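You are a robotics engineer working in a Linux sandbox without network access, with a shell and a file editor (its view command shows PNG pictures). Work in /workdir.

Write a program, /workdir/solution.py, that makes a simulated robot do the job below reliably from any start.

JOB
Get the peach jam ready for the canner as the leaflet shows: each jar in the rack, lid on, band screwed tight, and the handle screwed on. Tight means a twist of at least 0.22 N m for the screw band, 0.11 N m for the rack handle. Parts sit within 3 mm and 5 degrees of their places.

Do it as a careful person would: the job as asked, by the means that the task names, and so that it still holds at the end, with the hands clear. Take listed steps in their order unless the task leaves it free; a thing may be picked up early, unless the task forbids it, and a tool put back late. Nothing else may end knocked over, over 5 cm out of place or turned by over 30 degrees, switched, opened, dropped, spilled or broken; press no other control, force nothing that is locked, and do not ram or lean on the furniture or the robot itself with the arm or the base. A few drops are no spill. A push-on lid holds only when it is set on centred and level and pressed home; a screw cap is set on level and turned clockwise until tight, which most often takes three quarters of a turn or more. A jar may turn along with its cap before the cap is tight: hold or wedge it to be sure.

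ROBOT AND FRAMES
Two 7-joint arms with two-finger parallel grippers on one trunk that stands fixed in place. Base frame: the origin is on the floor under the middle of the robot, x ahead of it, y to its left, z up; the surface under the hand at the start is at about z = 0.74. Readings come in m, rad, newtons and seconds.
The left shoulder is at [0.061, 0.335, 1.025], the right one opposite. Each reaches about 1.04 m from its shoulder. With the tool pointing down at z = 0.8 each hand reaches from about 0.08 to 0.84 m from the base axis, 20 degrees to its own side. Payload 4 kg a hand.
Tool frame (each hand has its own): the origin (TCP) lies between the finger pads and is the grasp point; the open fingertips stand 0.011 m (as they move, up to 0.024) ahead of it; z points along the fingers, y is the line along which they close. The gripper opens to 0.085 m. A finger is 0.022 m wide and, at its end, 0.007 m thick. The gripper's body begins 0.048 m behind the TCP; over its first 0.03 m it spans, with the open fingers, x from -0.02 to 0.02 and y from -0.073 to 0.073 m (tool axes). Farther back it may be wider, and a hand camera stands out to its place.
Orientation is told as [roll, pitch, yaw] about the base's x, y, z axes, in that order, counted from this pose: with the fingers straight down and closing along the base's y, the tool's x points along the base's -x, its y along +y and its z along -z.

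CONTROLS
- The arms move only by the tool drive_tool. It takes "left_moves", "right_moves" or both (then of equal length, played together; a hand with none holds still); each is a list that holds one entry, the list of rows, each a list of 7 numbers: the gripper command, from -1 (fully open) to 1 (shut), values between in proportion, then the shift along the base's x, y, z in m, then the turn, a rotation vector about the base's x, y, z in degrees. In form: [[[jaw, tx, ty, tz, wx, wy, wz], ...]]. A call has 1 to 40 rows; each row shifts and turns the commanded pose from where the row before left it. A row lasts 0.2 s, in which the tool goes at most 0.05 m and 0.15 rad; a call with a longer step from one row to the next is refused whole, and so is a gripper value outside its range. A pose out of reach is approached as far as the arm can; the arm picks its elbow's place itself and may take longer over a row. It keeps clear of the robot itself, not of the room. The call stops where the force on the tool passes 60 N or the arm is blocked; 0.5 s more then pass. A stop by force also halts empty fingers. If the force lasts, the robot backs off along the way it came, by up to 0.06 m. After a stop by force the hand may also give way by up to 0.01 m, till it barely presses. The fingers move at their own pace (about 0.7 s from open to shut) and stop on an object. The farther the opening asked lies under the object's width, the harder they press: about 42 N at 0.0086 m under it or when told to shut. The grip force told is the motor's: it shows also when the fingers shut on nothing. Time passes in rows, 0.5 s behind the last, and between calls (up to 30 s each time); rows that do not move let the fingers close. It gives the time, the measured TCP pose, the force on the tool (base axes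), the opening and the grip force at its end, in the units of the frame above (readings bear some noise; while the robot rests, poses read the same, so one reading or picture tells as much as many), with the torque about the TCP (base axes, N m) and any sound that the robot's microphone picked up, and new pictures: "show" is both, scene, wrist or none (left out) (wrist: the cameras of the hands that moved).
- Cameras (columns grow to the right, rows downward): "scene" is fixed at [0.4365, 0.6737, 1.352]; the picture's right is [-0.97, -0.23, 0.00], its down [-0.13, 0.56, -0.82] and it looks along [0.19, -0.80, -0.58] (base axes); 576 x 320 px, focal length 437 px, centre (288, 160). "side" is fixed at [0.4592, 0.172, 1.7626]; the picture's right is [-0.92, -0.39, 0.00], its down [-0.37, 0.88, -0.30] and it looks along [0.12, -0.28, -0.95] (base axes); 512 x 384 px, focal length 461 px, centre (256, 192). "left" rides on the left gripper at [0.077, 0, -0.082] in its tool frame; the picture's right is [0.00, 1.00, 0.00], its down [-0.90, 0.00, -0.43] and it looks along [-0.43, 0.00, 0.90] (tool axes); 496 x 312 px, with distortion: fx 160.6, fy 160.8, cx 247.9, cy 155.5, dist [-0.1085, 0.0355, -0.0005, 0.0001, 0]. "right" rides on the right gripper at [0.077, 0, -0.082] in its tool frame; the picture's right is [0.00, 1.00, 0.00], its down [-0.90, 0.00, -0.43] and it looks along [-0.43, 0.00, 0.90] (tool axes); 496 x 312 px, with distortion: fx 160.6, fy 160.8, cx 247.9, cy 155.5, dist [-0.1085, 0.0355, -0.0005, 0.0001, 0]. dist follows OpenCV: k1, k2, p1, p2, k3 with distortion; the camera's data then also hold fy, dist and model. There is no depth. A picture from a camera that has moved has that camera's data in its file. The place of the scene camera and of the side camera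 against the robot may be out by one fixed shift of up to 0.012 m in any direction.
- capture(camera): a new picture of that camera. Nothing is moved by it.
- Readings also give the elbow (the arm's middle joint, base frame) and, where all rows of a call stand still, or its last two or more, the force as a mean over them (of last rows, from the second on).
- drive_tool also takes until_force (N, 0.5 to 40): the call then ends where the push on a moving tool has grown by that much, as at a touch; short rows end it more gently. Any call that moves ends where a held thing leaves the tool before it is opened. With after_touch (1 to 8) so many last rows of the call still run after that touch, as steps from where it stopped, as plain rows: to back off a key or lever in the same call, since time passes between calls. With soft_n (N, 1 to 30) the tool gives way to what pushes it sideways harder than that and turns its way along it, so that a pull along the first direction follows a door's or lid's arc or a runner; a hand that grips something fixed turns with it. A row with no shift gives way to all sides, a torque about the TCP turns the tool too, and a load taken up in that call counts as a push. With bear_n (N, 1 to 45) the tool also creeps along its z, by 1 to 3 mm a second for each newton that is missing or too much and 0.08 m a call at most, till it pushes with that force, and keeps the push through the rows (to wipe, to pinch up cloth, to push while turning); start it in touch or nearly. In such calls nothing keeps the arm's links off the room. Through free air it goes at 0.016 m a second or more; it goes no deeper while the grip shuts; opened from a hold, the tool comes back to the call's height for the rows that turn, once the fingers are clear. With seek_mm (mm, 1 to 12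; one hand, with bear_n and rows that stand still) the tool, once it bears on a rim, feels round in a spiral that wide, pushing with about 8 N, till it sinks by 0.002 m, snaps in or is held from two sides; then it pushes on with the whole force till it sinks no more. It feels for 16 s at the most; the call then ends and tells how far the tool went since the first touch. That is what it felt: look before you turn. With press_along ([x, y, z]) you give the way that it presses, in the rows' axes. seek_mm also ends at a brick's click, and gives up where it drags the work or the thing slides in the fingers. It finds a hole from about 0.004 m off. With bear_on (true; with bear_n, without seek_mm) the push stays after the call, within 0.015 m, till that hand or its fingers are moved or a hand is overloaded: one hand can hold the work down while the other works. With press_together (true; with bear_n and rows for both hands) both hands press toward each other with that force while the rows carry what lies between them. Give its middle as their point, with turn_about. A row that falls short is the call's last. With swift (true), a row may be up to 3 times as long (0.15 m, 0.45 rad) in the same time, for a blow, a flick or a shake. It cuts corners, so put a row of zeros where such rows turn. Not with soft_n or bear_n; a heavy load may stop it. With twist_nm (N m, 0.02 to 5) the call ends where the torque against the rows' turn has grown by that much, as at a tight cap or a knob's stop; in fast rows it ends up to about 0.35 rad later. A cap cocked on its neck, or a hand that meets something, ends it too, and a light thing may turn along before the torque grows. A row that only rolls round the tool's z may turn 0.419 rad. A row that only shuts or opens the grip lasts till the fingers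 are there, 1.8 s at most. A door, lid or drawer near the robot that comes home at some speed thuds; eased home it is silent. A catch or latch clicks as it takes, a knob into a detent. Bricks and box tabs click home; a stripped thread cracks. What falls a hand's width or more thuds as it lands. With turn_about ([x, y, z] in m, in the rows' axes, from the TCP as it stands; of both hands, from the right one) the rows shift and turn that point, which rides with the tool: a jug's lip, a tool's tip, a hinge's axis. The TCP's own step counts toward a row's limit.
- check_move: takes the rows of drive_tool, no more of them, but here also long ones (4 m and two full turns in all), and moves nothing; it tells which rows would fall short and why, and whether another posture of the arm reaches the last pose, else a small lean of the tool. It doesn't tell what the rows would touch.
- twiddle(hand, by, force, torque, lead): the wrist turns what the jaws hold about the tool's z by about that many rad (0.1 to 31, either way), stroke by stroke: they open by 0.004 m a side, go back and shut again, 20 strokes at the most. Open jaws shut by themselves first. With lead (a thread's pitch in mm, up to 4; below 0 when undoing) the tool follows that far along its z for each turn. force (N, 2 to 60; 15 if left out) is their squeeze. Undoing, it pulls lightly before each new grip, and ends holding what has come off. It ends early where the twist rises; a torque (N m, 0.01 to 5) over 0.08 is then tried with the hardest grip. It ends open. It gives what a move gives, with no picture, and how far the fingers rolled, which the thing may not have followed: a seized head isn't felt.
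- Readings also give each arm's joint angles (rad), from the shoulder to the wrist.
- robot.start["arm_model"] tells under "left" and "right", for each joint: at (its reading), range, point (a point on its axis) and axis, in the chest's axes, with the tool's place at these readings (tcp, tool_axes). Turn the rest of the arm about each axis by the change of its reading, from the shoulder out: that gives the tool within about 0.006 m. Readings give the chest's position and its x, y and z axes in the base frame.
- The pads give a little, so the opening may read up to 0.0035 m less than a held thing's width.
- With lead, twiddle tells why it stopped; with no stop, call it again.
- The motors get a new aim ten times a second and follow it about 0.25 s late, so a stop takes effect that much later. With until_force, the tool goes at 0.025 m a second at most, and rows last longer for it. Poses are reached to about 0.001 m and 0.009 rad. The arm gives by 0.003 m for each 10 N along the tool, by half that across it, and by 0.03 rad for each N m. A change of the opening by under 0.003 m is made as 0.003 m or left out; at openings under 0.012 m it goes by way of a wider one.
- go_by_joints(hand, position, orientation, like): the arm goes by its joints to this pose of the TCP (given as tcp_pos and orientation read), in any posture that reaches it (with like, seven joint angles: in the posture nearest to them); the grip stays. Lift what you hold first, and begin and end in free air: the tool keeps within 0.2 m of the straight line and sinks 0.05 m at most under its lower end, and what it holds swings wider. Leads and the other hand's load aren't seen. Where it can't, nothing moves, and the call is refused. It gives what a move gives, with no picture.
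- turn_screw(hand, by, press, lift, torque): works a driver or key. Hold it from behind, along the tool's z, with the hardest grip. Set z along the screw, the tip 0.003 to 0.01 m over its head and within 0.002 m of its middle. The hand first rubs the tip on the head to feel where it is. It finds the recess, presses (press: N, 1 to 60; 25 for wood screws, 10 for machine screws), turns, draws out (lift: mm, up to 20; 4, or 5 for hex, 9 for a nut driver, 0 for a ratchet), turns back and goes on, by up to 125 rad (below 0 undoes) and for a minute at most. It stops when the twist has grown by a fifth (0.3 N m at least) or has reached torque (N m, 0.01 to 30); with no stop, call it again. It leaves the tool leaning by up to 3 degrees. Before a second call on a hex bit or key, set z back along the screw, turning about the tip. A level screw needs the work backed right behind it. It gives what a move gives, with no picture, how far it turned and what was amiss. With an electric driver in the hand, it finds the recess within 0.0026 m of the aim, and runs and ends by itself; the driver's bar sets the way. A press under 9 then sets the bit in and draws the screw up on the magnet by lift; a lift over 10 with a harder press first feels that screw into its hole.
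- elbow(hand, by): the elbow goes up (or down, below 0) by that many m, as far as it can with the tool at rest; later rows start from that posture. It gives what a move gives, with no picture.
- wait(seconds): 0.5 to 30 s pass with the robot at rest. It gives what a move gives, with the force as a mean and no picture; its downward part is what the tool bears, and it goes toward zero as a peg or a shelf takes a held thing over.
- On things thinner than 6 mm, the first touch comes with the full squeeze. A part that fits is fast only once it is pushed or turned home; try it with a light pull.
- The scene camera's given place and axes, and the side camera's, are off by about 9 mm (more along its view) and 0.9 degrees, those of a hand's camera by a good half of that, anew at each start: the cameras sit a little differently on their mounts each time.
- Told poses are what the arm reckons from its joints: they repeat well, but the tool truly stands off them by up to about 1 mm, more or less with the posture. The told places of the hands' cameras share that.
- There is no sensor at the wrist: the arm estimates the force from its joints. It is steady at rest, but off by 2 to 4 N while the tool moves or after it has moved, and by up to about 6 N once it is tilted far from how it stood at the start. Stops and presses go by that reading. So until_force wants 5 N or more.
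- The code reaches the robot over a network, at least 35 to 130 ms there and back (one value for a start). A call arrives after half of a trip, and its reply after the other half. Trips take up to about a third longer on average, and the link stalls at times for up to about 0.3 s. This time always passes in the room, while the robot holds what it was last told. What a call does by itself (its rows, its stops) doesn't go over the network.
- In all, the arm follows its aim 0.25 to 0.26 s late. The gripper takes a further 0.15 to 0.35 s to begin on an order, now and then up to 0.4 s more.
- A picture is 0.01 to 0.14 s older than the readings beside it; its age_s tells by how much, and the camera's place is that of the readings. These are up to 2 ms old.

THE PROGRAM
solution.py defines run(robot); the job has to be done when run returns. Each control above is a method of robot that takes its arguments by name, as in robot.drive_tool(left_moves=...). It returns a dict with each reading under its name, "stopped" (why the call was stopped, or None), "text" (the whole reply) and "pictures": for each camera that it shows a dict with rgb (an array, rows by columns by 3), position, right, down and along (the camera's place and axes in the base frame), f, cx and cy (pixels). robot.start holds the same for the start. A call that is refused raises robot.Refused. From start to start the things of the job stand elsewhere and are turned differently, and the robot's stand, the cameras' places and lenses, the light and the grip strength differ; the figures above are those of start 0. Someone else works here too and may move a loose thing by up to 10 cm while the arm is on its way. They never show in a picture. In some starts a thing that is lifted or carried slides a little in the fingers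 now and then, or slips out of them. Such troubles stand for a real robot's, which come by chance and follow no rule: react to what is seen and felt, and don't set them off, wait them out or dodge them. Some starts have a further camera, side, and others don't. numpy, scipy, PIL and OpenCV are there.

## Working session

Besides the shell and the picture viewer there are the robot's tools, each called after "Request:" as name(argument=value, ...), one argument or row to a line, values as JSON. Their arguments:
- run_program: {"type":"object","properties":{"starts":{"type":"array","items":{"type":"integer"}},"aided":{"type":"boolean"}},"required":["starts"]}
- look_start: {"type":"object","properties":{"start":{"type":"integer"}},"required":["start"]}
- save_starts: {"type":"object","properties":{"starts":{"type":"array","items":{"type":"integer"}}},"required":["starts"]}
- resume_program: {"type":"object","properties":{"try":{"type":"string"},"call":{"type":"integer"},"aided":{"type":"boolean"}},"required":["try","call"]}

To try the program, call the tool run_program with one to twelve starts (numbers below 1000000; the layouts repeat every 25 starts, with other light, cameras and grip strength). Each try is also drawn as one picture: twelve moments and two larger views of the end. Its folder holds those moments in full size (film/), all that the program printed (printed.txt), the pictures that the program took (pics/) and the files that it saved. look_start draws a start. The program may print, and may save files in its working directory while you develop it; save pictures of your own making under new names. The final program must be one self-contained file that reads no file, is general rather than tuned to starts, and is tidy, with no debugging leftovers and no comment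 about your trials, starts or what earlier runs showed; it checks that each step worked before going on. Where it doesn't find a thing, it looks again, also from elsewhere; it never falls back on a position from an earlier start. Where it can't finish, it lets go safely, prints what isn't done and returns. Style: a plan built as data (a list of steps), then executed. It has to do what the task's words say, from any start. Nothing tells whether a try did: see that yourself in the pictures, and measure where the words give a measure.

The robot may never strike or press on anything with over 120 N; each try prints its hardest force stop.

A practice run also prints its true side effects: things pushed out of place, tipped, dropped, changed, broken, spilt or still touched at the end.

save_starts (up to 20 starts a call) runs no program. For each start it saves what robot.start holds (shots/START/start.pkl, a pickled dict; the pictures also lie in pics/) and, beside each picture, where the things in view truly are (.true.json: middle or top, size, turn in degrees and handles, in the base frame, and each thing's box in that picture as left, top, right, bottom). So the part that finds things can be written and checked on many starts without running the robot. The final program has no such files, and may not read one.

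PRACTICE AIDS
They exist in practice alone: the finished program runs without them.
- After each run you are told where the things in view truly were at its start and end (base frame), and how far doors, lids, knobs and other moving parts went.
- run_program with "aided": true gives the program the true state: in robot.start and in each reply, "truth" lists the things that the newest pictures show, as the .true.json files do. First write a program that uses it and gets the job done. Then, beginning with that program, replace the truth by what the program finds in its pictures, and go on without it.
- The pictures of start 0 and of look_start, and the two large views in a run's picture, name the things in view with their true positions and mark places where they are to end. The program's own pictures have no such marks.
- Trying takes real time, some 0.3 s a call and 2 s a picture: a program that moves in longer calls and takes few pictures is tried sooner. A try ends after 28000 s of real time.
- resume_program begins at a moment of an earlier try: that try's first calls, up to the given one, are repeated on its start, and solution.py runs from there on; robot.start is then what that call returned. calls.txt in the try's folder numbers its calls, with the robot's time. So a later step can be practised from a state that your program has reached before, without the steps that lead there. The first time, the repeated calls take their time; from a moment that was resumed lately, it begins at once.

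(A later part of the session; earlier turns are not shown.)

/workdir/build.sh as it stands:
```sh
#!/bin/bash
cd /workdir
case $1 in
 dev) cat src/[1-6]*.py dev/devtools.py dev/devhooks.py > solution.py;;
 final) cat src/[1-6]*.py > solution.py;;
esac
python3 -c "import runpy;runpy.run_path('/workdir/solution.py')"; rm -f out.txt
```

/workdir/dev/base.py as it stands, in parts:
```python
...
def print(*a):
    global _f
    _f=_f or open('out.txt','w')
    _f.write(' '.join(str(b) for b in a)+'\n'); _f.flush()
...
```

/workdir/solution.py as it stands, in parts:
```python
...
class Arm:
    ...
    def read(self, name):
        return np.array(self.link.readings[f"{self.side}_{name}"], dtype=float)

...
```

```bash
cd /workdir; ./build.sh final; awk 'length>120{print FILENAME": "FNR}' solution.py; grep -n -i 'truth\|open(\|debug\|start [0-9]\|trial' solution.py | head; python3 -m pyflakes solution.py 2>&1 | head; python3 - <<'EOF'
import ast,re,collections
s=open('/workdir/solution.py').read(); t=ast.parse(s)
names=set()
for n in ast.walk(t):
    if isinstance(n,(ast.FunctionDef,ast.ClassDef)): names.add(n.name)
    if isinstance(n,ast.Assign):
        for x in n.targets:
            for y in ast.walk(x):
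                if isinstance(y,ast.Name): names.add(y.id)
                if isinstance(y,ast.Attribute): names.add(y.attr)
    if isinstance(n,(ast.Import,ast.ImportFrom)):
        for a in n.names: names.add((a.asname or a.name))
c=collections.Counter(re.findall(r'\w+',s))
print([n for n in names if c[n]<2])
EOF
sed -n 110,290p src/30_camera.py
```

```text
python3.13: No module named pyflakes
[]
        strength = crests[np.arange(len(best)), best] ** 2
        plain = np.where(clear.all(axis=1), strength / (strength + FAINT ** 2), np.nan)
        return pixels + normals * offsets[best, None], normals, plain


def snap(view, outline, leeway, spans):
    """Fit a curve to the edges in a picture, looking for them within ever smaller spans of pixels.

    outline(x) gives the curve's points and tangents; leeway tells how far from zero each x is
    expected. Tells the best x, and the share of the curve in view that then lies on an edge.
    """
    def misses(x):
        return ((view.project(outline(x)[0]) - edges) * normals).sum(axis=1)

    def costs(x):
        miss = misses(x)
        return np.concatenate([np.sqrt(weights * np.log1p((miss / 0.5) ** 2)) * np.sign(miss), x / leeway])

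    x = np.zeros(len(leeway))
    for span in spans:
        edges, normals, plain = view.edges_near(*outline(x), span)
        weights = np.nan_to_num(plain)
        x = least_squares(costs, x, x_scale=leeway, ftol=1e-4).x
    in_view = max(np.isfinite(plain).sum(), 0.4 * len(plain))
    return x, float((weights * (np.abs(misses(x)) < 0.6)).sum() / in_view)


class Plan:
    """A picture redrawn as a map of a level square; rows run along x and columns along y."""

    def __init__(self, view, centre, half, step):
        ticks = np.arange(-round(half / step), round(half / step) + 1) * step
        self.corner, self.step = centre - [ticks[-1], ticks[-1], 0.0], step
        self.points = centre + np.dstack([*np.meshgrid(ticks, ticks, indexing="ij"), np.zeros((len(ticks),) * 2)])
        self.rgb, self.clear = view.sample(self.points)

    def at(self, row, column):
        return self.corner + np.array([row, column, 0.0]) * self.step

    def disc(self, radius):
        size = 2 * round(radius / self.step) + 1
        return cv2.getStructuringElement(cv2.MORPH_ELLIPSE, (size, size))

    def blurred(self, image, sigma):
        return cv2.GaussianBlur(image.astype(np.float32), (0, 0), sigma / self.step)

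    def stencil(self, offsets, weights=1.0):
        """A kernel that takes the weighted mean over these offsets."""
        cells = np.round(offsets[:, :2] / self.step).astype(int)
        reach = np.abs(cells).max()
        kernel = np.zeros((2 * reach + 1,) * 2, np.float32)
        np.add.at(kernel, tuple((cells + reach).T), weights / np.float32(len(cells)))
        return kernel

    def grain(self, sigma):
        """The direction of the edge at each spot, as a complex number of twice its angle, near 1 for a plain edge."""
        colour = self.blurred(self.rgb, sigma)
        slopes = [contrast(2.5 * sigma * slope, colour) for slope in np.gradient(colour, self.step, axis=(0, 1))]
        doubled = (slopes[0] + 1j * slopes[1]) ** 2
        return doubled.sum(axis=2) / (np.abs(doubled).sum(axis=2) + FAINT ** 2) * self.clear

    def support(self, grain, offsets, normals):
        """For a curve shifted to each spot: the share of it that lies on edges of the right direction."""
        doubled = (normals[:, 0] + 1j * normals[:, 1]) ** 2
        agreement = sum(correlate(part(grain), self.stencil(offsets, part(doubled))) for part in (np.real, np.imag))
        return agreement / np.maximum(correlate(self.clear, self.stencil(offsets)), 0.6)

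    def peaks(self, score, least, spacing):
        """The places and heights of the score's peaks, the highest first."""
        rows, columns = np.nonzero((score >= cv2.dilate(score, self.disc(spacing))) & (score > least))
        return sorted(((self.at(*cell), float(score[cell])) for cell in zip(rows, columns)), key=lambda peak: -peak[1])

    def best(self, scores):
        """For pairs of a label and a map of scores: each top score, its place and its label; the highest first."""
        tops = [(float(score.max()), self.at(*np.unravel_index(score.argmax(), score.shape)), label)
                for label, score in scores]
        return sorted(tops, key=lambda top: -top[0])


def correlate(image, kernel):
    return cv2.filter2D(image.astype(np.float32), -1, kernel, borderType=cv2.BORDER_CONSTANT)


# ---------------------------------------------------------------------------
# Seeing the rack
# ---------------------------------------------------------------------------

def darkness(plan):
    """How much darker each spot is than what lies round it, for spots the size of the rack's holes."""
    grey = plan.rgb.mean(axis=2)
    around = cv2.morphologyEx(grey, cv2.MORPH_CLOSE, plan.disc(0.007))
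    return (around - grey) / (around + 5.0) * plan.clear


def see_holes(view, centre):
    """The middles of the round, dark spots that may be holes of a rack at this place."""
    plan = Plan(view, centre, Rack.RADIUS + 0.012, 0.0005)
    dark = darkness(plan)
    spots = (dark > np.maximum(0.5 * cv2.dilate(dark, plan.disc(0.003)), 0.2)).astype(np.uint8)
    count, labels, stats, middles = cv2.connectedComponentsWithStats(spots)
    clear = cv2.erode(plan.clear.astype(np.uint8), plan.disc(0.001))
    holes = []
    for label in range(1, count):
        if 0.6 < stats[label, cv2.CC_STAT_AREA] * plan.step ** 2 / (np.pi * Rack.HOLE_RADIUS ** 2) < 1.6:
            cells = np.nonzero(labels == label)
            narrow, wide = np.linalg.eigvalsh(np.cov(cells))
            if wide < 1.5 * narrow and clear[cells].all():
                holes.append(plan.at(*middles[label][::-1]))
    return np.array(holes).reshape(-1, 3)


def fit_rack(view, rack):
    """The rack's exact place from a rough one, with the holes that agree on it and their numbers."""
    holes = see_holes(view, rack.centre) @ [1.0, 1j, 0.0]
    pattern = Rack(np.zeros(3), 0.0).holes() @ [1.0, 1j, 0.0]
    centre, turn = complex(*rack.centre[:2]), np.exp(1j * np.radians(rack.yaw))
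    for within in (0.006, 0.004, 0.0025, 0.002):
        gaps = np.abs(holes[:, None] - (centre + turn * pattern))
        near = gaps.min(axis=1) < within
        if near.sum() < 5:
            return rack, [], []
        seen, numbers = holes[near], gaps.argmin(axis=1)[near]
        turn, centre = np.linalg.lstsq(np.vander(pattern[numbers], 2), seen, rcond=None)[0]
    turn /= abs(turn)
    centre = (seen - turn * pattern[numbers]).mean()
    yaw = rack.yaw + wrapped(np.angle(turn, deg=True) - rack.yaw)
    centre, *holes = [np.array([place.real, place.imag, RACK_FLOOR]) for place in (centre, *seen)]
    return Rack(centre, yaw), np.array(holes), numbers


def find_rack(view, around, reach, near_yaw=0.0):
    """The rack, by the pattern of its holes, within reach of a place; or None."""
    plan = Plan(view, at_height(around, RACK_FLOOR), reach + Rack.RADIUS, 0.0015)
    dark = darkness(plan)
    spots = np.minimum(plan.blurred(dark, 0.0025) - plan.blurred(dark, 0.005), 0.15)
    guesses = plan.best((yaw, correlate(spots, plan.stencil(Rack(np.zeros(3), yaw).holes())))
                        for yaw in near_yaw + np.arange(-45.0, 45.0, 2.5))
    fits = [fit_rack(view, Rack(centre, yaw)) for _, centre, yaw in guesses[:3]]
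    rack, holes, _ = max(fits, key=lambda fit: len(fit[1]))
    return rack if len(holes) >= 12 else None


def track_rack(view, rack):
    """The rack, looked for first where it was; or None."""
    near, holes, _ = fit_rack(view, rack)
    if len(holes) >= 8 and apart(near.centre, rack.centre) < 0.004 and abs(near.yaw - rack.yaw) < 3.0:
        return near
    return find_rack(view, rack.centre, 0.11, rack.yaw)


def fit_mount(views, rack):
    """How the camera sits on the hand, and where the rack is, so that all views agree on the holes."""
    def placed(x):
        return Rack(rack.centre + [x[6], x[7], 0.0], rack.yaw + np.degrees(x[8]))

    def misses(x):
        for view in views:
            view.remount(x[:6])
        holes = placed(x).holes()
        return np.concatenate([view.project(holes[numbers]) - pixels for view, pixels, numbers in sightings]).ravel()

    x = np.zeros(9)
    for needed in (2, len(views) - 1):
        racks = [(view, find_rack(view, placed(x).centre, 0.03, rack.yaw)) for view in views]
        fits = [(view, *fit_rack(view, seen)[1:]) for view, seen in racks if seen]
        sightings = [(view, view.project(holes), numbers) for view, holes, numbers in fits if len(holes)]
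        if len(sightings) < needed:
            raise Trouble("the rack's holes are not to be seen")
        x = least_squares(misses, x, loss="soft_l1", f_scale=0.3, x_scale=0.001).x
    if max(np.median(np.abs(miss)) for miss in np.array_split(misses(x), 2 * len(sightings))) > 1.0:
        raise Trouble("the views of the rack do not agree")
    return x[:6], placed(x)


def colour_cast(views, rack):
    """How much warmer the rack's bare steel looks in these views than it does in plain light."""
    steel = np.array([rack.centre + radius * spokes(UP, 60) for radius in (0.015, 0.034, 0.054, 0.074)])
    samples = [view.sample(steel) for view in views]
    return float(np.mean([np.median(warmth(colours[clear])) for colours, clear in samples if clear.any()])) - 0.1
```

```bash
cd /workdir; cat src/32_parts.py
```

```text
# ---------------------------------------------------------------------------
# Seeing the board and the leaflet
# ---------------------------------------------------------------------------

def square_outline(half, yaw):
    """Points on the sides of a level square round the origin, and the outward normals there."""
    steps = np.linspace(-0.92, 0.92, 40)[:, None] * half
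    sides = [yaw + 90.0 * k for k in range(4)]
    return (np.vstack([half * heading(side) + steps * heading(side + 90.0) for side in sides]),
            np.repeat([heading(side) for side in sides], len(steps), axis=0))


def see_board(view):
    """The likeliest place of the board in a picture from above, by its square rim; and how plainly it shows."""
    plan = Plan(view, view.middle(BOARD_RIM), 0.2 + Board.HALF, 0.0025)
    grain = plan.grain(0.003)
    support, centre, yaw = plan.best((yaw, plan.support(grain, *square_outline(Board.HALF, yaw)))
                                     for yaw in np.arange(-45.0, 45.0, 2.5))[0]

    def outline(x):
        points, normals = square_outline(Board.HALF + x[3], yaw + x[2])
        return centre + [x[0], x[1], 0.0] + points, np.cross(UP, normals)

    x, fit = snap(view, outline, np.array([0.005, 0.005, 2.0, 0.001]), (2.0, 1.5))
    return Board(centre + [x[0], x[1], 0.0], yaw + x[2]), (support + fit) / 2


def find_leaflet(views, rack):
    """The leaflet behind the rack, by its lower edge: a long line with wood before it and paper behind; or None."""
    paper = 0.0
    for view in views:
        plan = Plan(view, at_height(rack.centre + [0.15, 0.0, 0.0], TABLE), 0.15 + LEAFLET_HALF, 0.003)
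        white = (warmth(plan.rgb) < 0.28) & (plan.rgb.mean(axis=2) > 0.7 * np.median(view.rgb))
        paper = paper + np.where(white, 1.0, -1.0) * plan.clear
    steps = np.linspace(-LEAFLET_HALF, LEAFLET_HALF, 140)[:, None]
    depths = np.array([-0.012, -0.008, -0.003, 0.003, 0.006, 0.009])

    def score(facing):
        offsets = np.vstack([depth * heading(facing) + steps * heading(facing + 90.0) for depth in depths])
        return correlate(np.sign(paper), plan.stencil(offsets, np.repeat(np.sign(depths), len(steps))))

    support, middle, facing = plan.best((facing, score(facing)) for facing in np.arange(-30.0, 31.0, 1.0))[0]
    return leaflet_solid(middle, facing) if support > 0.5 else None


# ---------------------------------------------------------------------------
# Seeing round parts that stand upright
# ---------------------------------------------------------------------------

# The circles that show on each kind, as (radius, height over the foot, degrees of arc round the far side).
RIMS = {JAR: ((0.0215, 0.0535, 360.0),),
        LID: ((0.0256, 0.003, 360.0),),
        BAND: ((0.0208, 0.014, 360.0), (0.0275, 0.0135, 220.0)),
        HANDLE: ((0.0155, 0.111, 360.0),)}
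JAM_BOTTOM = (-0.0244, 0.005, 140.0)    # a radius below 0 stands for the near side
GOOD_FIT = 0.45
FAINT_FIT = 0.3


def rims_shown(view, part):
    sight = part.foot - view.place
    from_close_by = np.linalg.norm(sight) < 0.18 and np.hypot(*sight[:2]) > 0.04
    return RIMS[part.kind] + ((JAM_BOTTOM,) if part.kind is JAR and from_close_by else ())


def rim_outline(view, part, rims, swell=0.0):
    """Points on these circles of a part, and the tangents there."""
    away = unit(np.cross(part.axis, np.cross(part.foot - view.place, part.axis)))
    points, tangents = [], []
    for radius, height, arc in rims:
        angles = np.radians(np.arange(2.5 - arc / 2, arc / 2, 5.0))[:, None]
        out = np.cos(angles) * away + np.sin(angles) * np.cross(part.axis, away)
        points.append(part.along(height) + (radius + swell) * out)
        tangents.append(np.cross(part.axis, out))
    return np.vstack(points), np.vstack(tangents)


def rim_peaks(view, kind, foot, reach, least):
    """Upright parts that may stand within reach of a foot and level with it, each with its support."""
    middle = foot + UP * RIMS[kind][0][1]
    pixel = min(np.linalg.norm(middle - view.place) / view.lens[0], 0.0018)
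    plan = Plan(view, middle, reach + 0.032, max(0.5 * pixel, reach / 250.0))
    out = spokes(UP, 180)
    score = plan.support(plan.grain(0.8 * pixel), np.vstack([radius * out for radius, _, _ in RIMS[kind]]),
                         np.vstack([out for _ in RIMS[kind]]))
    return [(Part(kind, at_height(place, foot[2])), support)
            for place, support in plan.peaks(score, least, 0.004) if apart(place, foot) < reach]


def fit_upright(view, part):
    """An upright part of known height, fitted to the edges near it; and how well it fits."""
    def moved(x):
        return Part(part.kind, part.foot + [x[0], x[1], 0.0], part.axis)

    rims, leeway = rims_shown(view, part), np.array([0.005, 0.005, 0.0001])
    x, fit = snap(view, lambda x: rim_outline(view, moved(x), rims, x[2]), leeway, (1.5, 1.2))
    return moved(x), fit


def nudged(part, pivot, shift, turn):
    """The part after a shift, and a turn about the point at this height on its axis."""
    axis = Rotation.from_rotvec(turn, degrees=True).apply(part.axis)
    return Part(part.kind, part.along(pivot) + shift - axis * pivot, axis)


def fit_free(view, part, shifts, turns):
    """A part that may have slid or tipped, fitted to the edges near it; and how well it fits.

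    The shifts and turns are the ways in which it may be off, each as long as is to be expected.
    """
    def moved(x):
        return nudged(part, part.kind.height, x[:len(shifts)] @ shifts, x[len(shifts):] @ turns)

    rims, leeway = rims_shown(view, part), np.ones(len(shifts) + len(turns))
    x, fit = snap(view, lambda x: rim_outline(view, moved(x), rims), leeway, (2.0, 1.5, 1.2))
    return moved(x), fit


def looks_like(view, part):
    """Whether the part is in clear view, with the colours of its kind inside, on and round its rim."""
    radius, height, _ = RIMS[part.kind][0]
    tones = []
    for shares, least in (((0.2, 0.45, 0.7), 0.95), ((1.1, 1.2), 0.7), ((1.55, 1.7), 0.4)):
        circles = np.array([part.along(height) + radius * share * spokes(UP, 32) for share in shares])
        colours, clear = view.sample(circles)
        if clear.mean() < least:
            return False
        tones.append((np.median(warmth(colours[clear])), np.median(colours[clear])))
    (inner_warmth, inner_light), (rim_warmth, rim_light), (outer_warmth, outer_light) = tones
    jam = inner_warmth > 0.85 and inner_light > 30.0
    bare = inner_warmth < 0.3 and outer_warmth > inner_warmth + 0.12
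    return {JAR: jam,
            LID: bare and inner_light > 0.65 * outer_light,
            HANDLE: bare and inner_light < 0.75 * outer_light,
            BAND: not jam and not bare and (rim_warmth > 0.5 or rim_light > 1.2 * inner_light)}[part.kind]


def see_upright(view, scene, around, reach):
    """The loose parts that stand within reach of a place, each with how plainly it shows."""
    sightings = []
    for kind, level in ((JAR, TRAY_FLOOR), (LID, PEG_TOP - 0.006), (BAND, TRAY_FLOOR), (HANDLE, TRAY_FLOOR)):
        height = RIMS[kind][0][1]
        if view.place[2] < level + height + 0.06:
            continue
        for part, support in rim_peaks(view, kind, at_height(around, level), reach, 0.5)[:16]:
            rest = scene.rest_for(kind, part.foot)
            part.foot = at_height(view.onto(part.along(height), rest + height), rest)
            if scene.is_open_table(part.foot) and angle_between(view.place - part.top, UP) < 55.0:
                part, fit = fit_upright(view, part)
                if support + fit > 1.15 and looks_like(view, part):
                    sightings.append((part, (support + fit) / 2))
    return sightings


def take_stock(sightings, scene, least):
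    """Fill the scene with the most credible of the sightings, as far as parts are missing there."""
    def credit(part, plainness):
        agreeing = sum(other.kind is part.kind and np.linalg.norm(other.top - part.top) < 0.008
                       for other, _ in sightings if other is not part)
        return plainness + 0.1 * min(agreeing, 2) - 0.12 * scene.is_unusual(part)

    scene.strays = []
    scene.loose = [part for part in scene.loose if apart(part.foot, scene.rack.centre) < Rack.RADIUS]
    for part, plainness in sorted(sightings, key=lambda sighting: -credit(*sighting)):
        if credit(part, plainness) > least and scene.missing(part.kind) > 0 and not scene.loose_near(part):
            scene.loose.append(part)


def warmth_on(view, part, radii, share=50):
    """The warmth that this share (in per cent) of some circles on a part's top stays under."""
    height = RIMS[part.kind][0][1]
    colours, clear = view.sample(np.array([part.along(height) + radius * spokes(UP, 32) for radius in radii]))
    return float(np.percentile(warmth(colours[clear]), share)) if clear.any() else np.nan


def is_there(view, part, fit):
    """Whether a part that fits so well is really there: it needs its jam, its bare face or its golden ring too."""
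    face = warmth_on(view, part, (0.004, 0.01, 0.015))
    if part.kind is LID:
        return fit > FAINT_FIT and face < 0.37
    if part.kind is BAND:
        over_jam = face > 0.6 and part.foot[2] > RING_TOP
        return fit > GOOD_FIT and not over_jam and warmth_on(view, part, (0.023, 0.0245), share=80) > 0.42
    return fit > GOOD_FIT and (part.kind is HANDLE or face > 0.6)


def measure(view, part, within=0.004):
    """A part that should be about here, as the picture shows it; or None."""
    guesses = [part] + [guess for guess, _ in rim_peaks(view, part.kind, part.foot, within, 0.3)]
    seen, fit = max((fit_upright(view, guess) for guess in guesses),
                    key=lambda entry: entry[1] - 20.0 * apart(entry[0].foot, part.foot))
    return seen if is_there(view, seen, fit) and apart(seen.foot, part.foot) < within else None


def measure_freely(view, part, leeway):
    """A part between the fingers that may be higher or lower than thought, or tipped, or aside by about leeway."""
    def merit(seen, fit):
        shift = (seen.top - part.top) / [leeway, leeway, 0.008]
        return fit + 0.06 * (seen is steady) - 0.05 * np.linalg.norm(shift)

    steady, steady_fit = fit_upright(view, part)
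    if merit(steady, steady_fit) > 0.85:
        return steady
    hinge, guesses = view.pose.axes[:, 1], [steady]
    for rise in (0.0, -0.004, 0.004, -0.008, 0.008, -0.012):
        guesses += [guess for guess, _ in rim_peaks(view, part.kind, part.foot + UP * rise, 0.015, 0.3)
                    if abs((guess.foot - part.foot) @ hinge) < 0.003][:2]
    shifts = np.array([0.005 * np.cross(hinge, UP), 0.001 * hinge, 0.005 * UP])
    fits = [(steady, steady_fit)] + [fit_free(view, guess, shifts, 4.0 * hinge[None]) for guess in guesses]
    return max((entry for entry in fits if entry[1] > GOOD_FIT), key=lambda entry: merit(*entry), default=[None])[0]


# ---------------------------------------------------------------------------
# Seeing the handle
# ---------------------------------------------------------------------------

KNOB_MIDDLE = 0.105


def handle_outline(view, handle):
    """Points on the handle's outline and the tangents there: the sides of its pieces, and the rims of both ends."""
    points, tangents = [], []
    for radius, low, high in HANDLE.profile:
        sight = handle.along((low + high) / 2) - view.place
        side = unit(np.cross(handle.axis, sight))
        heights = np.arange(low + 0.003, high - 0.002, 0.002)[:, None]
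        for sign in (-1.0, 1.0):
            points.append(handle.along(heights) + sign * radius * side)
            tangents.append(np.tile(handle.axis, (len(heights), 1)))
        if radius > 0.008:
            onward = np.cross(side, handle.axis) * np.sign(-sight @ handle.axis)
            angles = np.radians(np.arange(-80.0, 81.0, 10.0))[:, None]
            for height, sign in ((low, -1.0), (high, 1.0)):
                out = sign * np.cos(angles) * onward + np.sin(angles) * side
                points.append(handle.along(height) + (radius - 0.0005) * out)
                tangents.append(np.cross(handle.axis, out))
    return np.vstack(points), np.vstack(tangents)


def fit_handle(view, handle, shifts, turns):
    """As fit_free, for the handle and those of its edges that the knob does not hide."""
    def moved(x):
        return nudged(handle, HANDLE.grip_height, x[:len(shifts)] @ shifts, x[len(shifts):] @ turns)

    points = handle_outline(view, handle)[0]
    off_knob = np.linalg.norm(np.cross(unit(points - view.place), handle.along(KNOB_MIDDLE) - view.place), axis=1)
    shown = (off_knob > 0.018) | ((points - handle.foot) @ handle.axis > KNOB_MIDDLE - 0.01)
    x, fit = snap(view, lambda x: [table[shown] for table in handle_outline(view, moved(x))],
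                  np.ones(len(shifts) + len(turns)), (3.0, 2.0, 1.5))
    return moved(x), fit


def measure_lying_handle(view, handle, scene):
    """The handle that lies about here with each end on what is under it, and how well it fits."""
    for _ in range(2):
        socket, knob = [view.onto(end, scene.floor_at(end) + radius)
                        for end, radius in ((handle.foot, 0.01), (handle.along(KNOB_MIDDLE), 0.016))]
        axis = unit(knob - socket)
        handle, fit = fit_handle(view, Part(HANDLE, knob - axis * KNOB_MIDDLE, axis),
                                 np.diag([0.005, 0.005, 0.0002]), np.diag([0.2, 0.2, 3.0]))
    return handle, fit


def shaft_support(view, handle):
    """The share of the shaft that shows as a strip of bare metal."""
    heights = np.linspace(0.004, 0.088, 22)[:, None]
    side = unit(np.cross(handle.axis, handle.foot - view.place))
    colours, clear = view.sample(np.array([handle.along(heights) + offset * side for offset in (0.0, -0.01, 0.01)]))
    middle, *sides = warmth(colours)
    return float((np.clip((np.minimum(*sides) - middle) / 0.12, 0.0, 1.0) * (middle > -0.2) * clear.all(axis=0)).mean())


def see_lying_handle(view, scene, around, reach):
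    """Where the handle may lie within reach of a place, by its black knob and bare shaft; with how plainly it shows."""
    plan = Plan(view, at_height(around, TABLE + 0.016), reach + 0.03, 0.002)
    grey = plan.rgb.mean(axis=2)
    dark = np.clip(2.0 - 2.0 * grey / (np.median(grey[plan.clear]) + 1.0), 0.0, 1.0)
    black = dark * (np.abs(warmth(plan.rgb) - 0.08) < 0.28) * plan.clear
    axes = [unit(heading(angle) + UP * 0.06) for angle in range(0, 360, 2)]
    sightings = []
    for spot, _ in plan.peaks(plan.blurred(black, 0.006) - plan.blurred(black, 0.02), 0.13, 0.008)[:16]:
        if scene.is_open_table(spot, margin=0.0):
            knob = view.onto(spot, scene.floor_at(spot) + 0.016)
            guess = max((Part(HANDLE, knob - axis * KNOB_MIDDLE, axis) for axis in axes),
                        key=lambda guess: shaft_support(view, guess))
            if shaft_support(view, guess) > 0.4:
                handle, fit = measure_lying_handle(view, guess, scene)
                if fit > GOOD_FIT and shaft_support(view, handle) > 0.65:
                    sightings.append((handle, fit + 0.3 * shaft_support(view, handle)))
    return sightings


def locate_handle(view, handle, scene):
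    """The loose handle that should be about here, as a close picture shows it; or None."""
    if handle.lean < 20.0:
        return measure(view, handle, within=0.012)
    seen, fit = measure_lying_handle(view, handle, scene)
    sightings = see_lying_handle(view, scene, handle.along(KNOB_MIDDLE), 0.05)
    if fit > 0.35 and shaft_support(view, seen) > 0.8:
        sightings.append((seen, fit + 0.3 * shaft_support(view, seen)))
    return max(sightings, key=lambda sighting: sighting[1])[0] if sightings else None


def see_loose(view, scene, around, reach):
    return see_upright(view, scene, around, reach) + see_lying_handle(view, scene, around, reach)
```

```bash
cd /workdir; rm -rf src_bak39; cp -r src src_bak39; md5sum solution.py
```

```text
dd527f1c3cadcbab09e998301442215d  solution.py
```

Request:
run_program(
  starts=[200,201,202,203,204,205,206,207,208,209],
)

```text
start 200: the program ran to its end; ended at 1128 s after 629 calls; force stops 0; side effects: none; picture: runs/039_start200/film.png
truly, at the start (base frame, m): small canning rack middle [0.716, -0.019, 0.757], turned -89.0 degrees; little peach jam jar middle [0.691, 0.24, 0.775], turned -90.0 degrees; flat canning lid middle [0.609, -0.21, 0.763], turned -96.0 degrees; little peach jam jar middle [0.69, 0.149, 0.775], turned -90.0 degrees; flat canning lid middle [0.601, -0.287, 0.763], turned -96.0 degrees; little peach jam jar middle [0.6, 0.24, 0.775], turned -90.0 degrees; flat canning lid middle [0.686, -0.218, 0.763], turned -96.0 degrees; little peach jam jar middle [0.6, 0.149, 0.775], turned -90.0 degrees; flat canning lid middle [0.678, -0.295, 0.763], turned -96.0 degrees; screw band middle [0.503, -0.353, 0.747], turned -112.0 degrees; screw band middle [0.681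, -0.378, 0.755], turned -138.0 degrees; screw band middle [0.764, -0.226, 0.755], turned -96.0 degrees; screw band middle [0.756, -0.304, 0.755], turned -96.0 degrees; rack handle middle [0.874, -0.391, 0.753], turned 172.0 degrees; blue enamel jar tray middle [0.645, 0.195, 0.745], turned -90.0 degrees; lid drying board middle [0.678, -0.296, 0.753], turned -96.0 degrees
truly, at the end (base frame, m): small canning rack middle [0.685, -0.021, 0.757], turned -88.0 degrees; little peach jam jar middle [0.645, -0.064, 0.78], turned 72.0 degrees; flat canning lid middle [0.728, -0.062, 0.811], turned 144.0 degrees; little peach jam jar middle [0.642, 0.02, 0.78], turned 151.0 degrees; flat canning lid middle [0.726, 0.023, 0.811], turned 150.0 degrees; little peach jam jar middle [0.728, -0.062, 0.78], turned 111.0 degrees; flat canning lid middle [0.644, -0.064, 0.811], turned 144.0 degrees; little peach jam jar middle [0.726, 0.023, 0.78], turned 156.0 degrees; flat canning lid middle [0.642, 0.019, 0.811], turned 134.0 degrees; screw band middle [0.726, 0.023, 0.807], turned -53.0 degrees; screw band middle [0.728, -0.062, 0.807], turned -82.0 degrees; screw band middle [0.645, -0.064, 0.807], turned -41.0 degrees; screw band middle [0.642, 0.02, 0.807], turned -41.0 degrees; rack handle middle [0.685, -0.021, 0.818], turned -95.0 degrees; lid middle [0.65, 0.66, 1.01], turned 90.0 degrees; water bottle middle [0.65, 0.66, 0.906], turned 90.0 degrees
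The jars are ready for the canner.

start 201: the program ran to its end; ended at 1279 s after 718 calls; force stops 0; side effects: none; picture: runs/039_start201/film.png
truly, at the start (base frame, m): small canning rack middle [0.648, 0.008, 0.757], turned -176.0 degrees; little peach jam jar middle [0.642, 0.29, 0.775], turned -93.0 degrees; flat canning lid middle [0.537, -0.172, 0.763], turned -90.0 degrees; little peach jam jar middle [0.637, 0.2, 0.775], turned -93.0 degrees; flat canning lid middle [0.537, -0.25, 0.763], turned -90.0 degrees; little peach jam jar middle [0.552, 0.296, 0.775], turned -93.0 degrees; flat canning lid middle [0.615, -0.172, 0.763], turned -90.0 degrees; little peach jam jar middle [0.546, 0.205, 0.775], turned -93.0 degrees; flat canning lid middle [0.615, -0.25, 0.763], turned -90.0 degrees; screw band middle [0.529, -0.432, 0.747], turned -13.0 degrees; screw band middle [0.615, -0.328, 0.755], turned -90.0 degrees; screw band middle [0.693, -0.172, 0.755], turned -90.0 degrees; screw band middle [0.693, -0.25, 0.755], turned -90.0 degrees; rack handle middle [0.693, -0.328, 0.805], turned -90.0 degrees; blue enamel jar tray middle [0.594, 0.248, 0.745], turned -93.0 degrees; lid drying board middle [0.615, -0.25, 0.753], turned -90.0 degrees
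truly, at the end (base frame, m): small canning rack middle [0.634, 0.007, 0.757], turned -178.0 degrees; little peach jam jar middle [0.594, -0.036, 0.78], turned 154.0 degrees; flat canning lid middle [0.674, 0.052, 0.811], turned 149.0 degrees; little peach jam jar middle [0.591, 0.047, 0.78], turned 152.0 degrees; flat canning lid middle [0.678, -0.033, 0.811], turned 100.0 degrees; little peach jam jar middle [0.677, -0.033, 0.78], turned 137.0 degrees; flat canning lid middle [0.591, 0.047, 0.811], turned 156.0 degrees; little peach jam jar middle [0.674, 0.051, 0.78], turned 147.0 degrees; flat canning lid middle [0.594, -0.037, 0.811], turned 157.0 degrees; screw band middle [0.674, 0.051, 0.807], turned 42.0 degrees; screw band middle [0.677, -0.033, 0.807], turned -4.0 degrees; screw band middle [0.591, 0.047, 0.807], turned -29.0 degrees; screw band middle [0.594, -0.036, 0.807], turned -25.0 degrees; rack handle middle [0.634, 0.007, 0.818], turned -98.0 degrees; water bottle middle [0.6, 0.71, 0.906], turned 90.0 degrees; blue enamel jar tray middle [0.594, 0.248, 0.745], turned -93.0 degrees
Trouble in 'screw the handle on': the handle has slipped from the right hand.
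Trouble in 'screw the handle on': the handle has slipped from the right hand.
Trouble in 'screw the handle on': the handle has slipped from the right hand.
The jars are ready for the canner.

start 202: the program ran to its end; ended at 1269 s after 665 calls; force stops 0; side effects: none; picture: runs/039_start202/film.png
truly, at the start (base frame, m): small canning rack middle [0.723, 0.071, 0.757], turned -91.0 degrees; little peach jam jar middle [0.69, 0.345, 0.775], turned -91.0 degrees; flat canning lid middle [0.587, -0.122, 0.763], turned -90.0 degrees; little peach jam jar middle [0.688, 0.254, 0.775], turned -91.0 degrees; flat canning lid middle [0.587, -0.2, 0.763], turned -90.0 degrees; little peach jam jar middle [0.6, 0.347, 0.775], turned -91.0 degrees; flat canning lid middle [0.665, -0.122, 0.763], turned -90.0 degrees; little peach jam jar middle [0.598, 0.256, 0.775], turned -91.0 degrees; flat canning lid middle [0.665, -0.2, 0.763], turned -90.0 degrees; screw band middle [0.511, -0.31, 0.747], turned -128.0 degrees; screw band middle [0.665, -0.278, 0.755], turned -90.0 degrees; screw band middle [0.743, -0.122, 0.755], turned -90.0 degrees; screw band middle [0.743, -0.2, 0.755], turned -90.0 degrees; rack handle middle [0.811, -0.276, 0.758], turned -103.0 degrees; blue enamel jar tray middle [0.644, 0.301, 0.745], turned -91.0 degrees; lid drying board middle [0.665, -0.2, 0.753], turned -90.0 degrees
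truly, at the end (base frame, m): small canning rack middle [0.692, 0.069, 0.757], turned -93.0 degrees; little peach jam jar middle [0.649, 0.03, 0.78], turned 149.0 degrees; flat canning lid middle [0.733, 0.025, 0.811], turned 154.0 degrees; little peach jam jar middle [0.653, 0.112, 0.78], turned 168.0 degrees; flat canning lid middle [0.736, 0.109, 0.811], turned 157.0 degrees; little peach jam jar middle [0.733, 0.025, 0.78], turned -176.0 degrees; flat canning lid middle [0.652, 0.112, 0.811], turned 149.0 degrees; little peach jam jar middle [0.736, 0.11, 0.78], turned 86.0 degrees; flat canning lid middle [0.649, 0.03, 0.811], turned 83.0 degrees; screw band middle [0.736, 0.11, 0.807], turned -44.0 degrees; screw band middle [0.733, 0.025, 0.807], turned -38.0 degrees; screw band middle [0.653, 0.112, 0.807], turned -36.0 degrees; screw band middle [0.649, 0.03, 0.807], turned -84.0 degrees; rack handle middle [0.692, 0.069, 0.818], turned 126.0 degrees; blue enamel jar tray middle [0.644, 0.301, 0.745], turned -91.0 degrees; water bottle middle [0.65, 0.76, 0.906], turned 90.0 degrees
Trouble in 'screw the handle on': the fingers did not close on the handle.
The jars are ready for the canner.

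start 203: the program ran to its end; ended at 1250 s after 727 calls; force stops 0; side effects: none; picture: runs/039_start203/film.png
truly, at the start (base frame, m): small canning rack middle [0.593, 0.116, 0.757], turned -97.0 degrees; little peach jam jar middle [0.6, 0.395, 0.775], turned -90.0 degrees; flat canning lid middle [0.487, -0.072, 0.763], turned -90.0 degrees; little peach jam jar middle [0.6, 0.305, 0.775], turned -90.0 degrees; flat canning lid middle [0.487, -0.15, 0.763], turned -90.0 degrees; little peach jam jar middle [0.51, 0.395, 0.775], turned -90.0 degrees; flat canning lid middle [0.565, -0.072, 0.763], turned -90.0 degrees; little peach jam jar middle [0.51, 0.305, 0.775], turned -90.0 degrees; flat canning lid middle [0.565, -0.15, 0.763], turned -90.0 degrees; screw band middle [0.397, -0.208, 0.747], turned 10.0 degrees; screw band middle [0.581, -0.242, 0.755], turned -101.0 degrees; screw band middle [0.643, -0.072, 0.755], turned -90.0 degrees; screw band middle [0.643, -0.15, 0.755], turned -90.0 degrees; rack handle middle [0.723, -0.236, 0.753], turned -30.0 degrees; blue enamel jar tray middle [0.555, 0.35, 0.745], turned -90.0 degrees; lid drying board middle [0.565, -0.15, 0.753], turned -90.0 degrees
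truly, at the end (base frame, m): small canning rack middle [0.598, 0.118, 0.757], turned -102.0 degrees; little peach jam jar middle [0.549, 0.086, 0.78], turned 149.0 degrees; flat canning lid middle [0.631, 0.068, 0.811], turned 78.0 degrees; little peach jam jar middle [0.567, 0.168, 0.78], turned 149.0 degrees; flat canning lid middle [0.649, 0.151, 0.811], turned 147.0 degrees; little peach jam jar middle [0.631, 0.069, 0.78], turned 118.0 degrees; flat canning lid middle [0.567, 0.168, 0.811], turned 178.0 degrees; little peach jam jar middle [0.649, 0.151, 0.78], turned 148.0 degrees; flat canning lid middle [0.55, 0.085, 0.811], turned 149.0 degrees; screw band middle [0.649, 0.151, 0.807], turned 102.0 degrees; screw band middle [0.631, 0.069, 0.807], turned -49.0 degrees; screw band middle [0.567, 0.168, 0.807], turned -36.0 degrees; screw band middle [0.549, 0.086, 0.807], turned -36.0 degrees; rack handle middle [0.598, 0.118, 0.818], turned 33.0 degrees; blue enamel jar tray middle [0.555, 0.35, 0.745], turned -90.0 degrees; water bottle middle [0.55, 0.81, 0.906], turned 90.0 degrees
Trouble in 'set the far right jar in the rack': the jar has slipped from the left hand.
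Trouble in 'lay the handle ready': the handle has slipped from the right hand.
The jars are ready for the canner.

start 204: the program ran to its end; ended at 1132 s after 598 calls; force stops 0; side effects: none; picture: runs/039_start204/film.png
truly, at the start (base frame, m): small canning rack middle [0.668, 0.027, 0.757], turned -83.0 degrees; little peach jam jar middle [0.65, 0.295, 0.775], turned -90.0 degrees; flat canning lid middle [0.537, -0.172, 0.763], turned -90.0 degrees; little peach jam jar middle [0.65, 0.205, 0.775], turned -90.0 degrees; flat canning lid middle [0.537, -0.25, 0.763], turned -90.0 degrees; little peach jam jar middle [0.56, 0.295, 0.775], turned -90.0 degrees; flat canning lid middle [0.615, -0.172, 0.763], turned -90.0 degrees; little peach jam jar middle [0.56, 0.205, 0.775], turned -90.0 degrees; flat canning lid middle [0.615, -0.25, 0.763], turned -90.0 degrees; screw band middle [0.537, -0.328, 0.755], turned -90.0 degrees; screw band middle [0.783, -0.364, 0.747], turned 112.0 degrees; screw band middle [0.693, -0.172, 0.755], turned -90.0 degrees; screw band middle [0.693, -0.25, 0.755], turned -90.0 degrees; rack handle middle [0.758, -0.278, 0.758], turned 19.0 degrees; lid drying board middle [0.615, -0.25, 0.753], turned -90.0 degrees; blue enamel jar tray middle [0.605, 0.25, 0.745], turned -90.0 degrees
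truly, at the end (base frame, m): small canning rack middle [0.634, 0.026, 0.757], turned -84.0 degrees; little peach jam jar middle [0.589, 0.063, 0.78], turned 153.0 degrees; flat canning lid middle [0.681, -0.011, 0.811], turned 81.0 degrees; little peach jam jar middle [0.598, -0.02, 0.78], turned 148.0 degrees; flat canning lid middle [0.672, 0.073, 0.811], turned 152.0 degrees; little peach jam jar middle [0.672, 0.073, 0.78], turned 152.0 degrees; flat canning lid middle [0.59, 0.063, 0.811], turned 152.0 degrees; little peach jam jar middle [0.682, -0.011, 0.78], turned 142.0 degrees; flat canning lid middle [0.598, -0.019, 0.811], turned 147.0 degrees; screw band middle [0.672, 0.073, 0.807], turned 85.0 degrees; screw band middle [0.598, -0.02, 0.807], turned 164.0 degrees; screw band middle [0.589, 0.063, 0.807], turned -30.0 degrees; screw band middle [0.682, -0.011, 0.807], turned -74.0 degrees; rack handle middle [0.634, 0.026, 0.818], turned 126.0 degrees; blue enamel jar tray middle [0.605, 0.25, 0.745], turned -90.0 degrees; lid drying board middle [0.615, -0.25, 0.753], turned -90.0 degrees
The jars are ready for the canner.

start 205: the program ran to its end; ended at 1092 s after 607 calls; force stops 0; side effects: none; picture: runs/039_start205/film.png
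truly, at the start (base frame, m): small canning rack middle [0.599, -0.017, 0.757], turned -91.0 degrees; little peach jam jar middle [0.591, 0.249, 0.775], turned -88.0 degrees; flat canning lid middle [0.487, -0.222, 0.763], turned -90.0 degrees; little peach jam jar middle [0.594, 0.159, 0.775], turned -88.0 degrees; flat canning lid middle [0.487, -0.3, 0.763], turned -90.0 degrees; little peach jam jar middle [0.5, 0.246, 0.775], turned -88.0 degrees; flat canning lid middle [0.565, -0.222, 0.763], turned -90.0 degrees; little peach jam jar middle [0.503, 0.155, 0.775], turned -88.0 degrees; flat canning lid middle [0.565, -0.3, 0.763], turned -90.0 degrees; screw band middle [0.448, -0.475, 0.747], turned 1.0 degrees; screw band middle [0.565, -0.378, 0.755], turned -90.0 degrees; screw band middle [0.643, -0.222, 0.755], turned -90.0 degrees; screw band middle [0.643, -0.3, 0.755], turned -90.0 degrees; rack handle middle [0.71, -0.364, 0.757], turned 18.0 degrees; blue enamel jar tray middle [0.547, 0.202, 0.745], turned -88.0 degrees; lid drying board middle [0.565, -0.3, 0.753], turned -90.0 degrees
truly, at the end (base frame, m): small canning rack middle [0.601, -0.015, 0.757], turned -96.0 degrees; little peach jam jar middle [0.564, 0.031, 0.78], turned 152.0 degrees; flat canning lid middle [0.64, -0.061, 0.811], turned 155.0 degrees; little peach jam jar middle [0.556, -0.053, 0.78], turned 152.0 degrees; flat canning lid middle [0.647, 0.023, 0.811], turned 120.0 degrees; little peach jam jar middle [0.647, 0.023, 0.78], turned 152.0 degrees; flat canning lid middle [0.556, -0.054, 0.811], turned 150.0 degrees; little peach jam jar middle [0.639, -0.061, 0.78], turned -154.0 degrees; flat canning lid middle [0.564, 0.03, 0.811], turned 150.0 degrees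; screw band middle [0.647, 0.023, 0.807], turned 55.0 degrees; screw band middle [0.639, -0.061, 0.807], turned -30.0 degrees; screw band middle [0.556, -0.053, 0.807], turned -36.0 degrees; screw band middle [0.564, 0.031, 0.807], turned -6.0 degrees; rack handle middle [0.601, -0.015, 0.818], turned 114.0 degrees; water bottle middle [0.55, 0.66, 0.906], turned 90.0 degrees; lid drying board middle [0.565, -0.3, 0.753], turned -90.0 degrees
The jars are ready for the canner.

start 206: the program ran to its end; ended at 1131 s after 650 calls; force stops 0; side effects: none; picture: runs/039_start206/film.png
truly, at the start (base frame, m): small canning rack middle [0.719, 0.029, 0.757], turned -87.0 degrees; little peach jam jar middle [0.696, 0.292, 0.775], turned -93.0 degrees; flat canning lid middle [0.587, -0.172, 0.763], turned -90.0 degrees; little peach jam jar middle [0.691, 0.201, 0.775], turned -93.0 degrees; flat canning lid middle [0.587, -0.25, 0.763], turned -90.0 degrees; little peach jam jar middle [0.606, 0.297, 0.775], turned -93.0 degrees; flat canning lid middle [0.665, -0.172, 0.763], turned -90.0 degrees; little peach jam jar middle [0.6, 0.207, 0.775], turned -93.0 degrees; flat canning lid middle [0.665, -0.25, 0.763], turned -90.0 degrees; screw band middle [0.51, -0.287, 0.747], turned 114.0 degrees; screw band middle [0.739, -0.34, 0.755], turned -116.0 degrees; screw band middle [0.743, -0.172, 0.755], turned -90.0 degrees; screw band middle [0.743, -0.25, 0.755], turned -90.0 degrees; rack handle middle [0.888, -0.328, 0.753], turned 144.0 degrees; blue enamel jar tray middle [0.648, 0.249, 0.745], turned -93.0 degrees; lid drying board middle [0.665, -0.25, 0.753], turned -90.0 degrees
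truly, at the end (base frame, m): small canning rack middle [0.688, 0.031, 0.757], turned -91.0 degrees; little peach jam jar middle [0.646, -0.01, 0.78], turned 74.0 degrees; flat canning lid middle [0.731, 0.072, 0.811], turned 147.0 degrees; little peach jam jar middle [0.647, 0.073, 0.78], turned 144.0 degrees; flat canning lid middle [0.73, -0.012, 0.811], turned 147.0 degrees; little peach jam jar middle [0.73, -0.012, 0.78], turned 134.0 degrees; flat canning lid middle [0.647, 0.073, 0.811], turned 147.0 degrees; little peach jam jar middle [0.731, 0.072, 0.78], turned 143.0 degrees; flat canning lid middle [0.647, -0.011, 0.811], turned 148.0 degrees; screw band middle [0.731, 0.072, 0.807], turned 164.0 degrees; screw band middle [0.73, -0.012, 0.807], turned -23.0 degrees; screw band middle [0.647, 0.073, 0.807], turned -18.0 degrees; screw band middle [0.646, -0.01, 0.807], turned -17.0 degrees; rack handle middle [0.688, 0.031, 0.818], turned 171.0 degrees; water bottle middle [0.65, 0.71, 0.906], turned 90.0 degrees; pill dish middle [0.37, 0.73, 0.81], turned 0.0 degrees
The jars are ready for the canner.

start 207: the program ran to its end; ended at 1065 s after 674 calls; force stops 0; side effects: none; picture: runs/039_start207/film.png
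truly, at the start (base frame, m): small canning rack middle [0.623, 0.023, 0.757], turned -95.0 degrees; little peach jam jar middle [0.6, 0.295, 0.775], turned -90.0 degrees; flat canning lid middle [0.487, -0.172, 0.763], turned -90.0 degrees; little peach jam jar middle [0.6, 0.205, 0.775], turned -90.0 degrees; flat canning lid middle [0.487, -0.25, 0.763], turned -90.0 degrees; little peach jam jar middle [0.51, 0.295, 0.775], turned -90.0 degrees; flat canning lid middle [0.565, -0.172, 0.763], turned -90.0 degrees; little peach jam jar middle [0.51, 0.205, 0.775], turned -90.0 degrees; flat canning lid middle [0.565, -0.25, 0.763], turned -90.0 degrees; screw band middle [0.665, -0.408, 0.747], turned -77.0 degrees; screw band middle [0.545, -0.341, 0.755], turned -72.0 degrees; screw band middle [0.643, -0.172, 0.755], turned -90.0 degrees; screw band middle [0.643, -0.25, 0.755], turned -90.0 degrees; rack handle middle [0.711, -0.272, 0.758], turned 46.0 degrees; blue enamel jar tray middle [0.555, 0.25, 0.745], turned -90.0 degrees; lid drying board middle [0.565, -0.25, 0.753], turned -90.0 degrees
truly, at the end (base frame, m): small canning rack middle [0.625, 0.023, 0.757], turned -95.0 degrees; little peach jam jar middle [0.587, 0.07, 0.78], turned 154.0 degrees; flat canning lid middle [0.664, -0.022, 0.811], turned 141.0 degrees; little peach jam jar middle [0.581, -0.015, 0.78], turned -61.0 degrees; flat canning lid middle [0.672, 0.061, 0.811], turned 154.0 degrees; little peach jam jar middle [0.672, 0.062, 0.78], turned 152.0 degrees; flat canning lid middle [0.587, 0.07, 0.811], turned 153.0 degrees; little peach jam jar middle [0.664, -0.022, 0.78], turned -161.0 degrees; flat canning lid middle [0.58, -0.015, 0.811], turned -89.0 degrees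; screw band middle [0.576, -0.018, 0.814], turned -75.0 degrees; screw band middle [0.672, 0.062, 0.807], turned -51.0 degrees; screw band middle [0.587, 0.07, 0.807], turned -27.0 degrees; screw band middle [0.664, -0.022, 0.807], turned -29.0 degrees; rack handle middle [0.707, -0.268, 0.758], turned 114.0 degrees; water bottle middle [0.55, 0.71, 0.906], turned 90.0 degrees; blue enamel jar tray middle [0.555, 0.25, 0.745], turned -90.0 degrees
Trouble in 'screw the near right band down': the band is not to be seen on its jar.
Trouble in 'screw the near right band down': the band is not to be seen on its jar.
Trouble in 'screw the near right band down': the band is not to be seen on its jar.
Trouble in 'screw the near right band down': the band is not to be seen on its jar.
Trouble in 'screw the near right band down': the band is not to be seen on its jar.
Trouble in 'screw the near right band down': the band is not to be seen on its jar.
Trouble in 'screw the near right band down': the band is not to be seen on its jar.
Trouble in 'screw the near right band down': the band is not to be seen on its jar.
Not done: screw the near right band down; lay the handle ready; tighten the far right band; tighten the near right band; tighten the near left band; tighten the far left band; screw the handle on.

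start 208: the program ran to its end; ended at 1171 s after 615 calls; force stops 0; side effects: none; picture: runs/039_start208/film.png
truly, at the start (base frame, m): small canning rack middle [0.672, 0.112, 0.757], turned -93.0 degrees; little peach jam jar middle [0.65, 0.395, 0.775], turned -90.0 degrees; flat canning lid middle [0.537, -0.072, 0.763], turned -90.0 degrees; little peach jam jar middle [0.65, 0.305, 0.775], turned -90.0 degrees; flat canning lid middle [0.537, -0.15, 0.763], turned -90.0 degrees; little peach jam jar middle [0.56, 0.395, 0.775], turned -90.0 degrees; flat canning lid middle [0.615, -0.072, 0.763], turned -90.0 degrees; little peach jam jar middle [0.56, 0.305, 0.775], turned -90.0 degrees; flat canning lid middle [0.615, -0.15, 0.763], turned -90.0 degrees; screw band middle [0.493, -0.306, 0.747], turned -175.0 degrees; screw band middle [0.781, -0.258, 0.747], turned 159.0 degrees; screw band middle [0.693, -0.072, 0.755], turned -90.0 degrees; screw band middle [0.693, -0.15, 0.755], turned -90.0 degrees; rack handle middle [0.616, -0.246, 0.758], turned -112.0 degrees; lid drying board middle [0.615, -0.15, 0.753], turned -90.0 degrees; blue enamel jar tray middle [0.605, 0.35, 0.745], turned -90.0 degrees
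truly, at the end (base frame, m): small canning rack middle [0.64, 0.112, 0.757], turned -95.0 degrees; little peach jam jar middle [0.595, 0.074, 0.78], turned 148.0 degrees; flat canning lid middle [0.678, 0.067, 0.811], turned 148.0 degrees; little peach jam jar middle [0.602, 0.157, 0.78], turned 150.0 degrees; flat canning lid middle [0.685, 0.151, 0.811], turned 148.0 degrees; little peach jam jar middle [0.685, 0.152, 0.78], turned 150.0 degrees; flat canning lid middle [0.602, 0.157, 0.811], turned 155.0 degrees; little peach jam jar middle [0.678, 0.067, 0.78], turned 149.0 degrees; flat canning lid middle [0.596, 0.074, 0.811], turned 149.0 degrees; screw band middle [0.685, 0.152, 0.807], turned -124.0 degrees; screw band middle [0.595, 0.074, 0.807], turned -148.0 degrees; screw band middle [0.602, 0.157, 0.807], turned -35.0 degrees; screw band middle [0.678, 0.067, 0.807], turned -36.0 degrees; rack handle middle [0.64, 0.112, 0.818], turned 138.0 degrees; blue enamel jar tray middle [0.605, 0.35, 0.745], turned -90.0 degrees; water bottle middle [0.6, 0.81, 0.906], turned 90.0 degrees
The jars are ready for the canner.

start 209: the program ran to its end; ended at 1131 s after 622 calls; force stops 0; side effects: none; picture: runs/039_start209/film.png
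truly, at the start (base frame, m): small canning rack middle [0.698, 0.113, 0.757], turned -90.0 degrees; little peach jam jar middle [0.683, 0.399, 0.775], turned -81.0 degrees; flat canning lid middle [0.602, -0.066, 0.763], turned -92.0 degrees; little peach jam jar middle [0.697, 0.309, 0.775], turned -81.0 degrees; flat canning lid middle [0.599, -0.144, 0.763], turned -92.0 degrees; little peach jam jar middle [0.593, 0.386, 0.775], turned -81.0 degrees; flat canning lid middle [0.68, -0.069, 0.763], turned -92.0 degrees; little peach jam jar middle [0.607, 0.296, 0.775], turned -81.0 degrees; flat canning lid middle [0.677, -0.147, 0.763], turned -92.0 degrees; screw band middle [0.664, -0.319, 0.747], turned -103.0 degrees; screw band middle [0.674, -0.225, 0.755], turned -92.0 degrees; screw band middle [0.758, -0.072, 0.755], turned -92.0 degrees; screw band middle [0.755, -0.15, 0.755], turned -92.0 degrees; rack handle middle [0.758, -0.268, 0.758], turned -102.0 degrees; lid drying board middle [0.677, -0.147, 0.753], turned -92.0 degrees; blue enamel jar tray middle [0.645, 0.348, 0.745], turned -81.0 degrees
truly, at the end (base frame, m): small canning rack middle [0.667, 0.113, 0.757], turned -103.0 degrees; little peach jam jar middle [0.636, 0.163, 0.78], turned 117.0 degrees; flat canning lid middle [0.698, 0.063, 0.811], turned 136.0 degrees; little peach jam jar middle [0.617, 0.082, 0.78], turned 147.0 degrees; flat canning lid middle [0.718, 0.146, 0.811], turned 146.0 degrees; little peach jam jar middle [0.718, 0.145, 0.78], turned 147.0 degrees; flat canning lid middle [0.617, 0.082, 0.811], turned 65.0 degrees; little peach jam jar middle [0.698, 0.064, 0.78], turned 97.0 degrees; flat canning lid middle [0.636, 0.163, 0.811], turned 136.0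 degrees; screw band middle [0.718, 0.145, 0.807], turned 39.0 degrees; screw band middle [0.698, 0.064, 0.807], turned 12.0 degrees; screw band middle [0.617, 0.082, 0.807], turned -48.0 degrees; screw band middle [0.636, 0.163, 0.807], turned -51.0 degrees; rack handle middle [0.667, 0.113, 0.818], turned 110.0 degrees; blue enamel jar tray middle [0.645, 0.348, 0.745], turned -81.0 degrees; lid middle [0.65, 0.81, 1.01], turned 90.0 degrees
The jars are ready for the canner.
```

```bash
cd /workdir/runs/039_start207; ls; ls pics | wc -l; ls pics | tail -4; grep -n '' calls.txt | sed -n '1,3p;$p'; cat printed.txt | head -3
```

```text
calls.txt
film
film.png
pics
printed.txt
solution.py
374
723_right.json
723_right.png
725_right.json
725_right.png
1:1 1.0 s drive_tool
2:2 7.5 s go_by_joints
3:3 8.7 s drive_tool
674:674 1065.1 s drive_tool
Trouble in 'screw the near right band down': the band is not to be seen on its jar.
Trouble in 'screw the near right band down': the band is not to be seen on its jar.
Trouble in 'screw the near right band down': the band is not to be seen on its jar.
```

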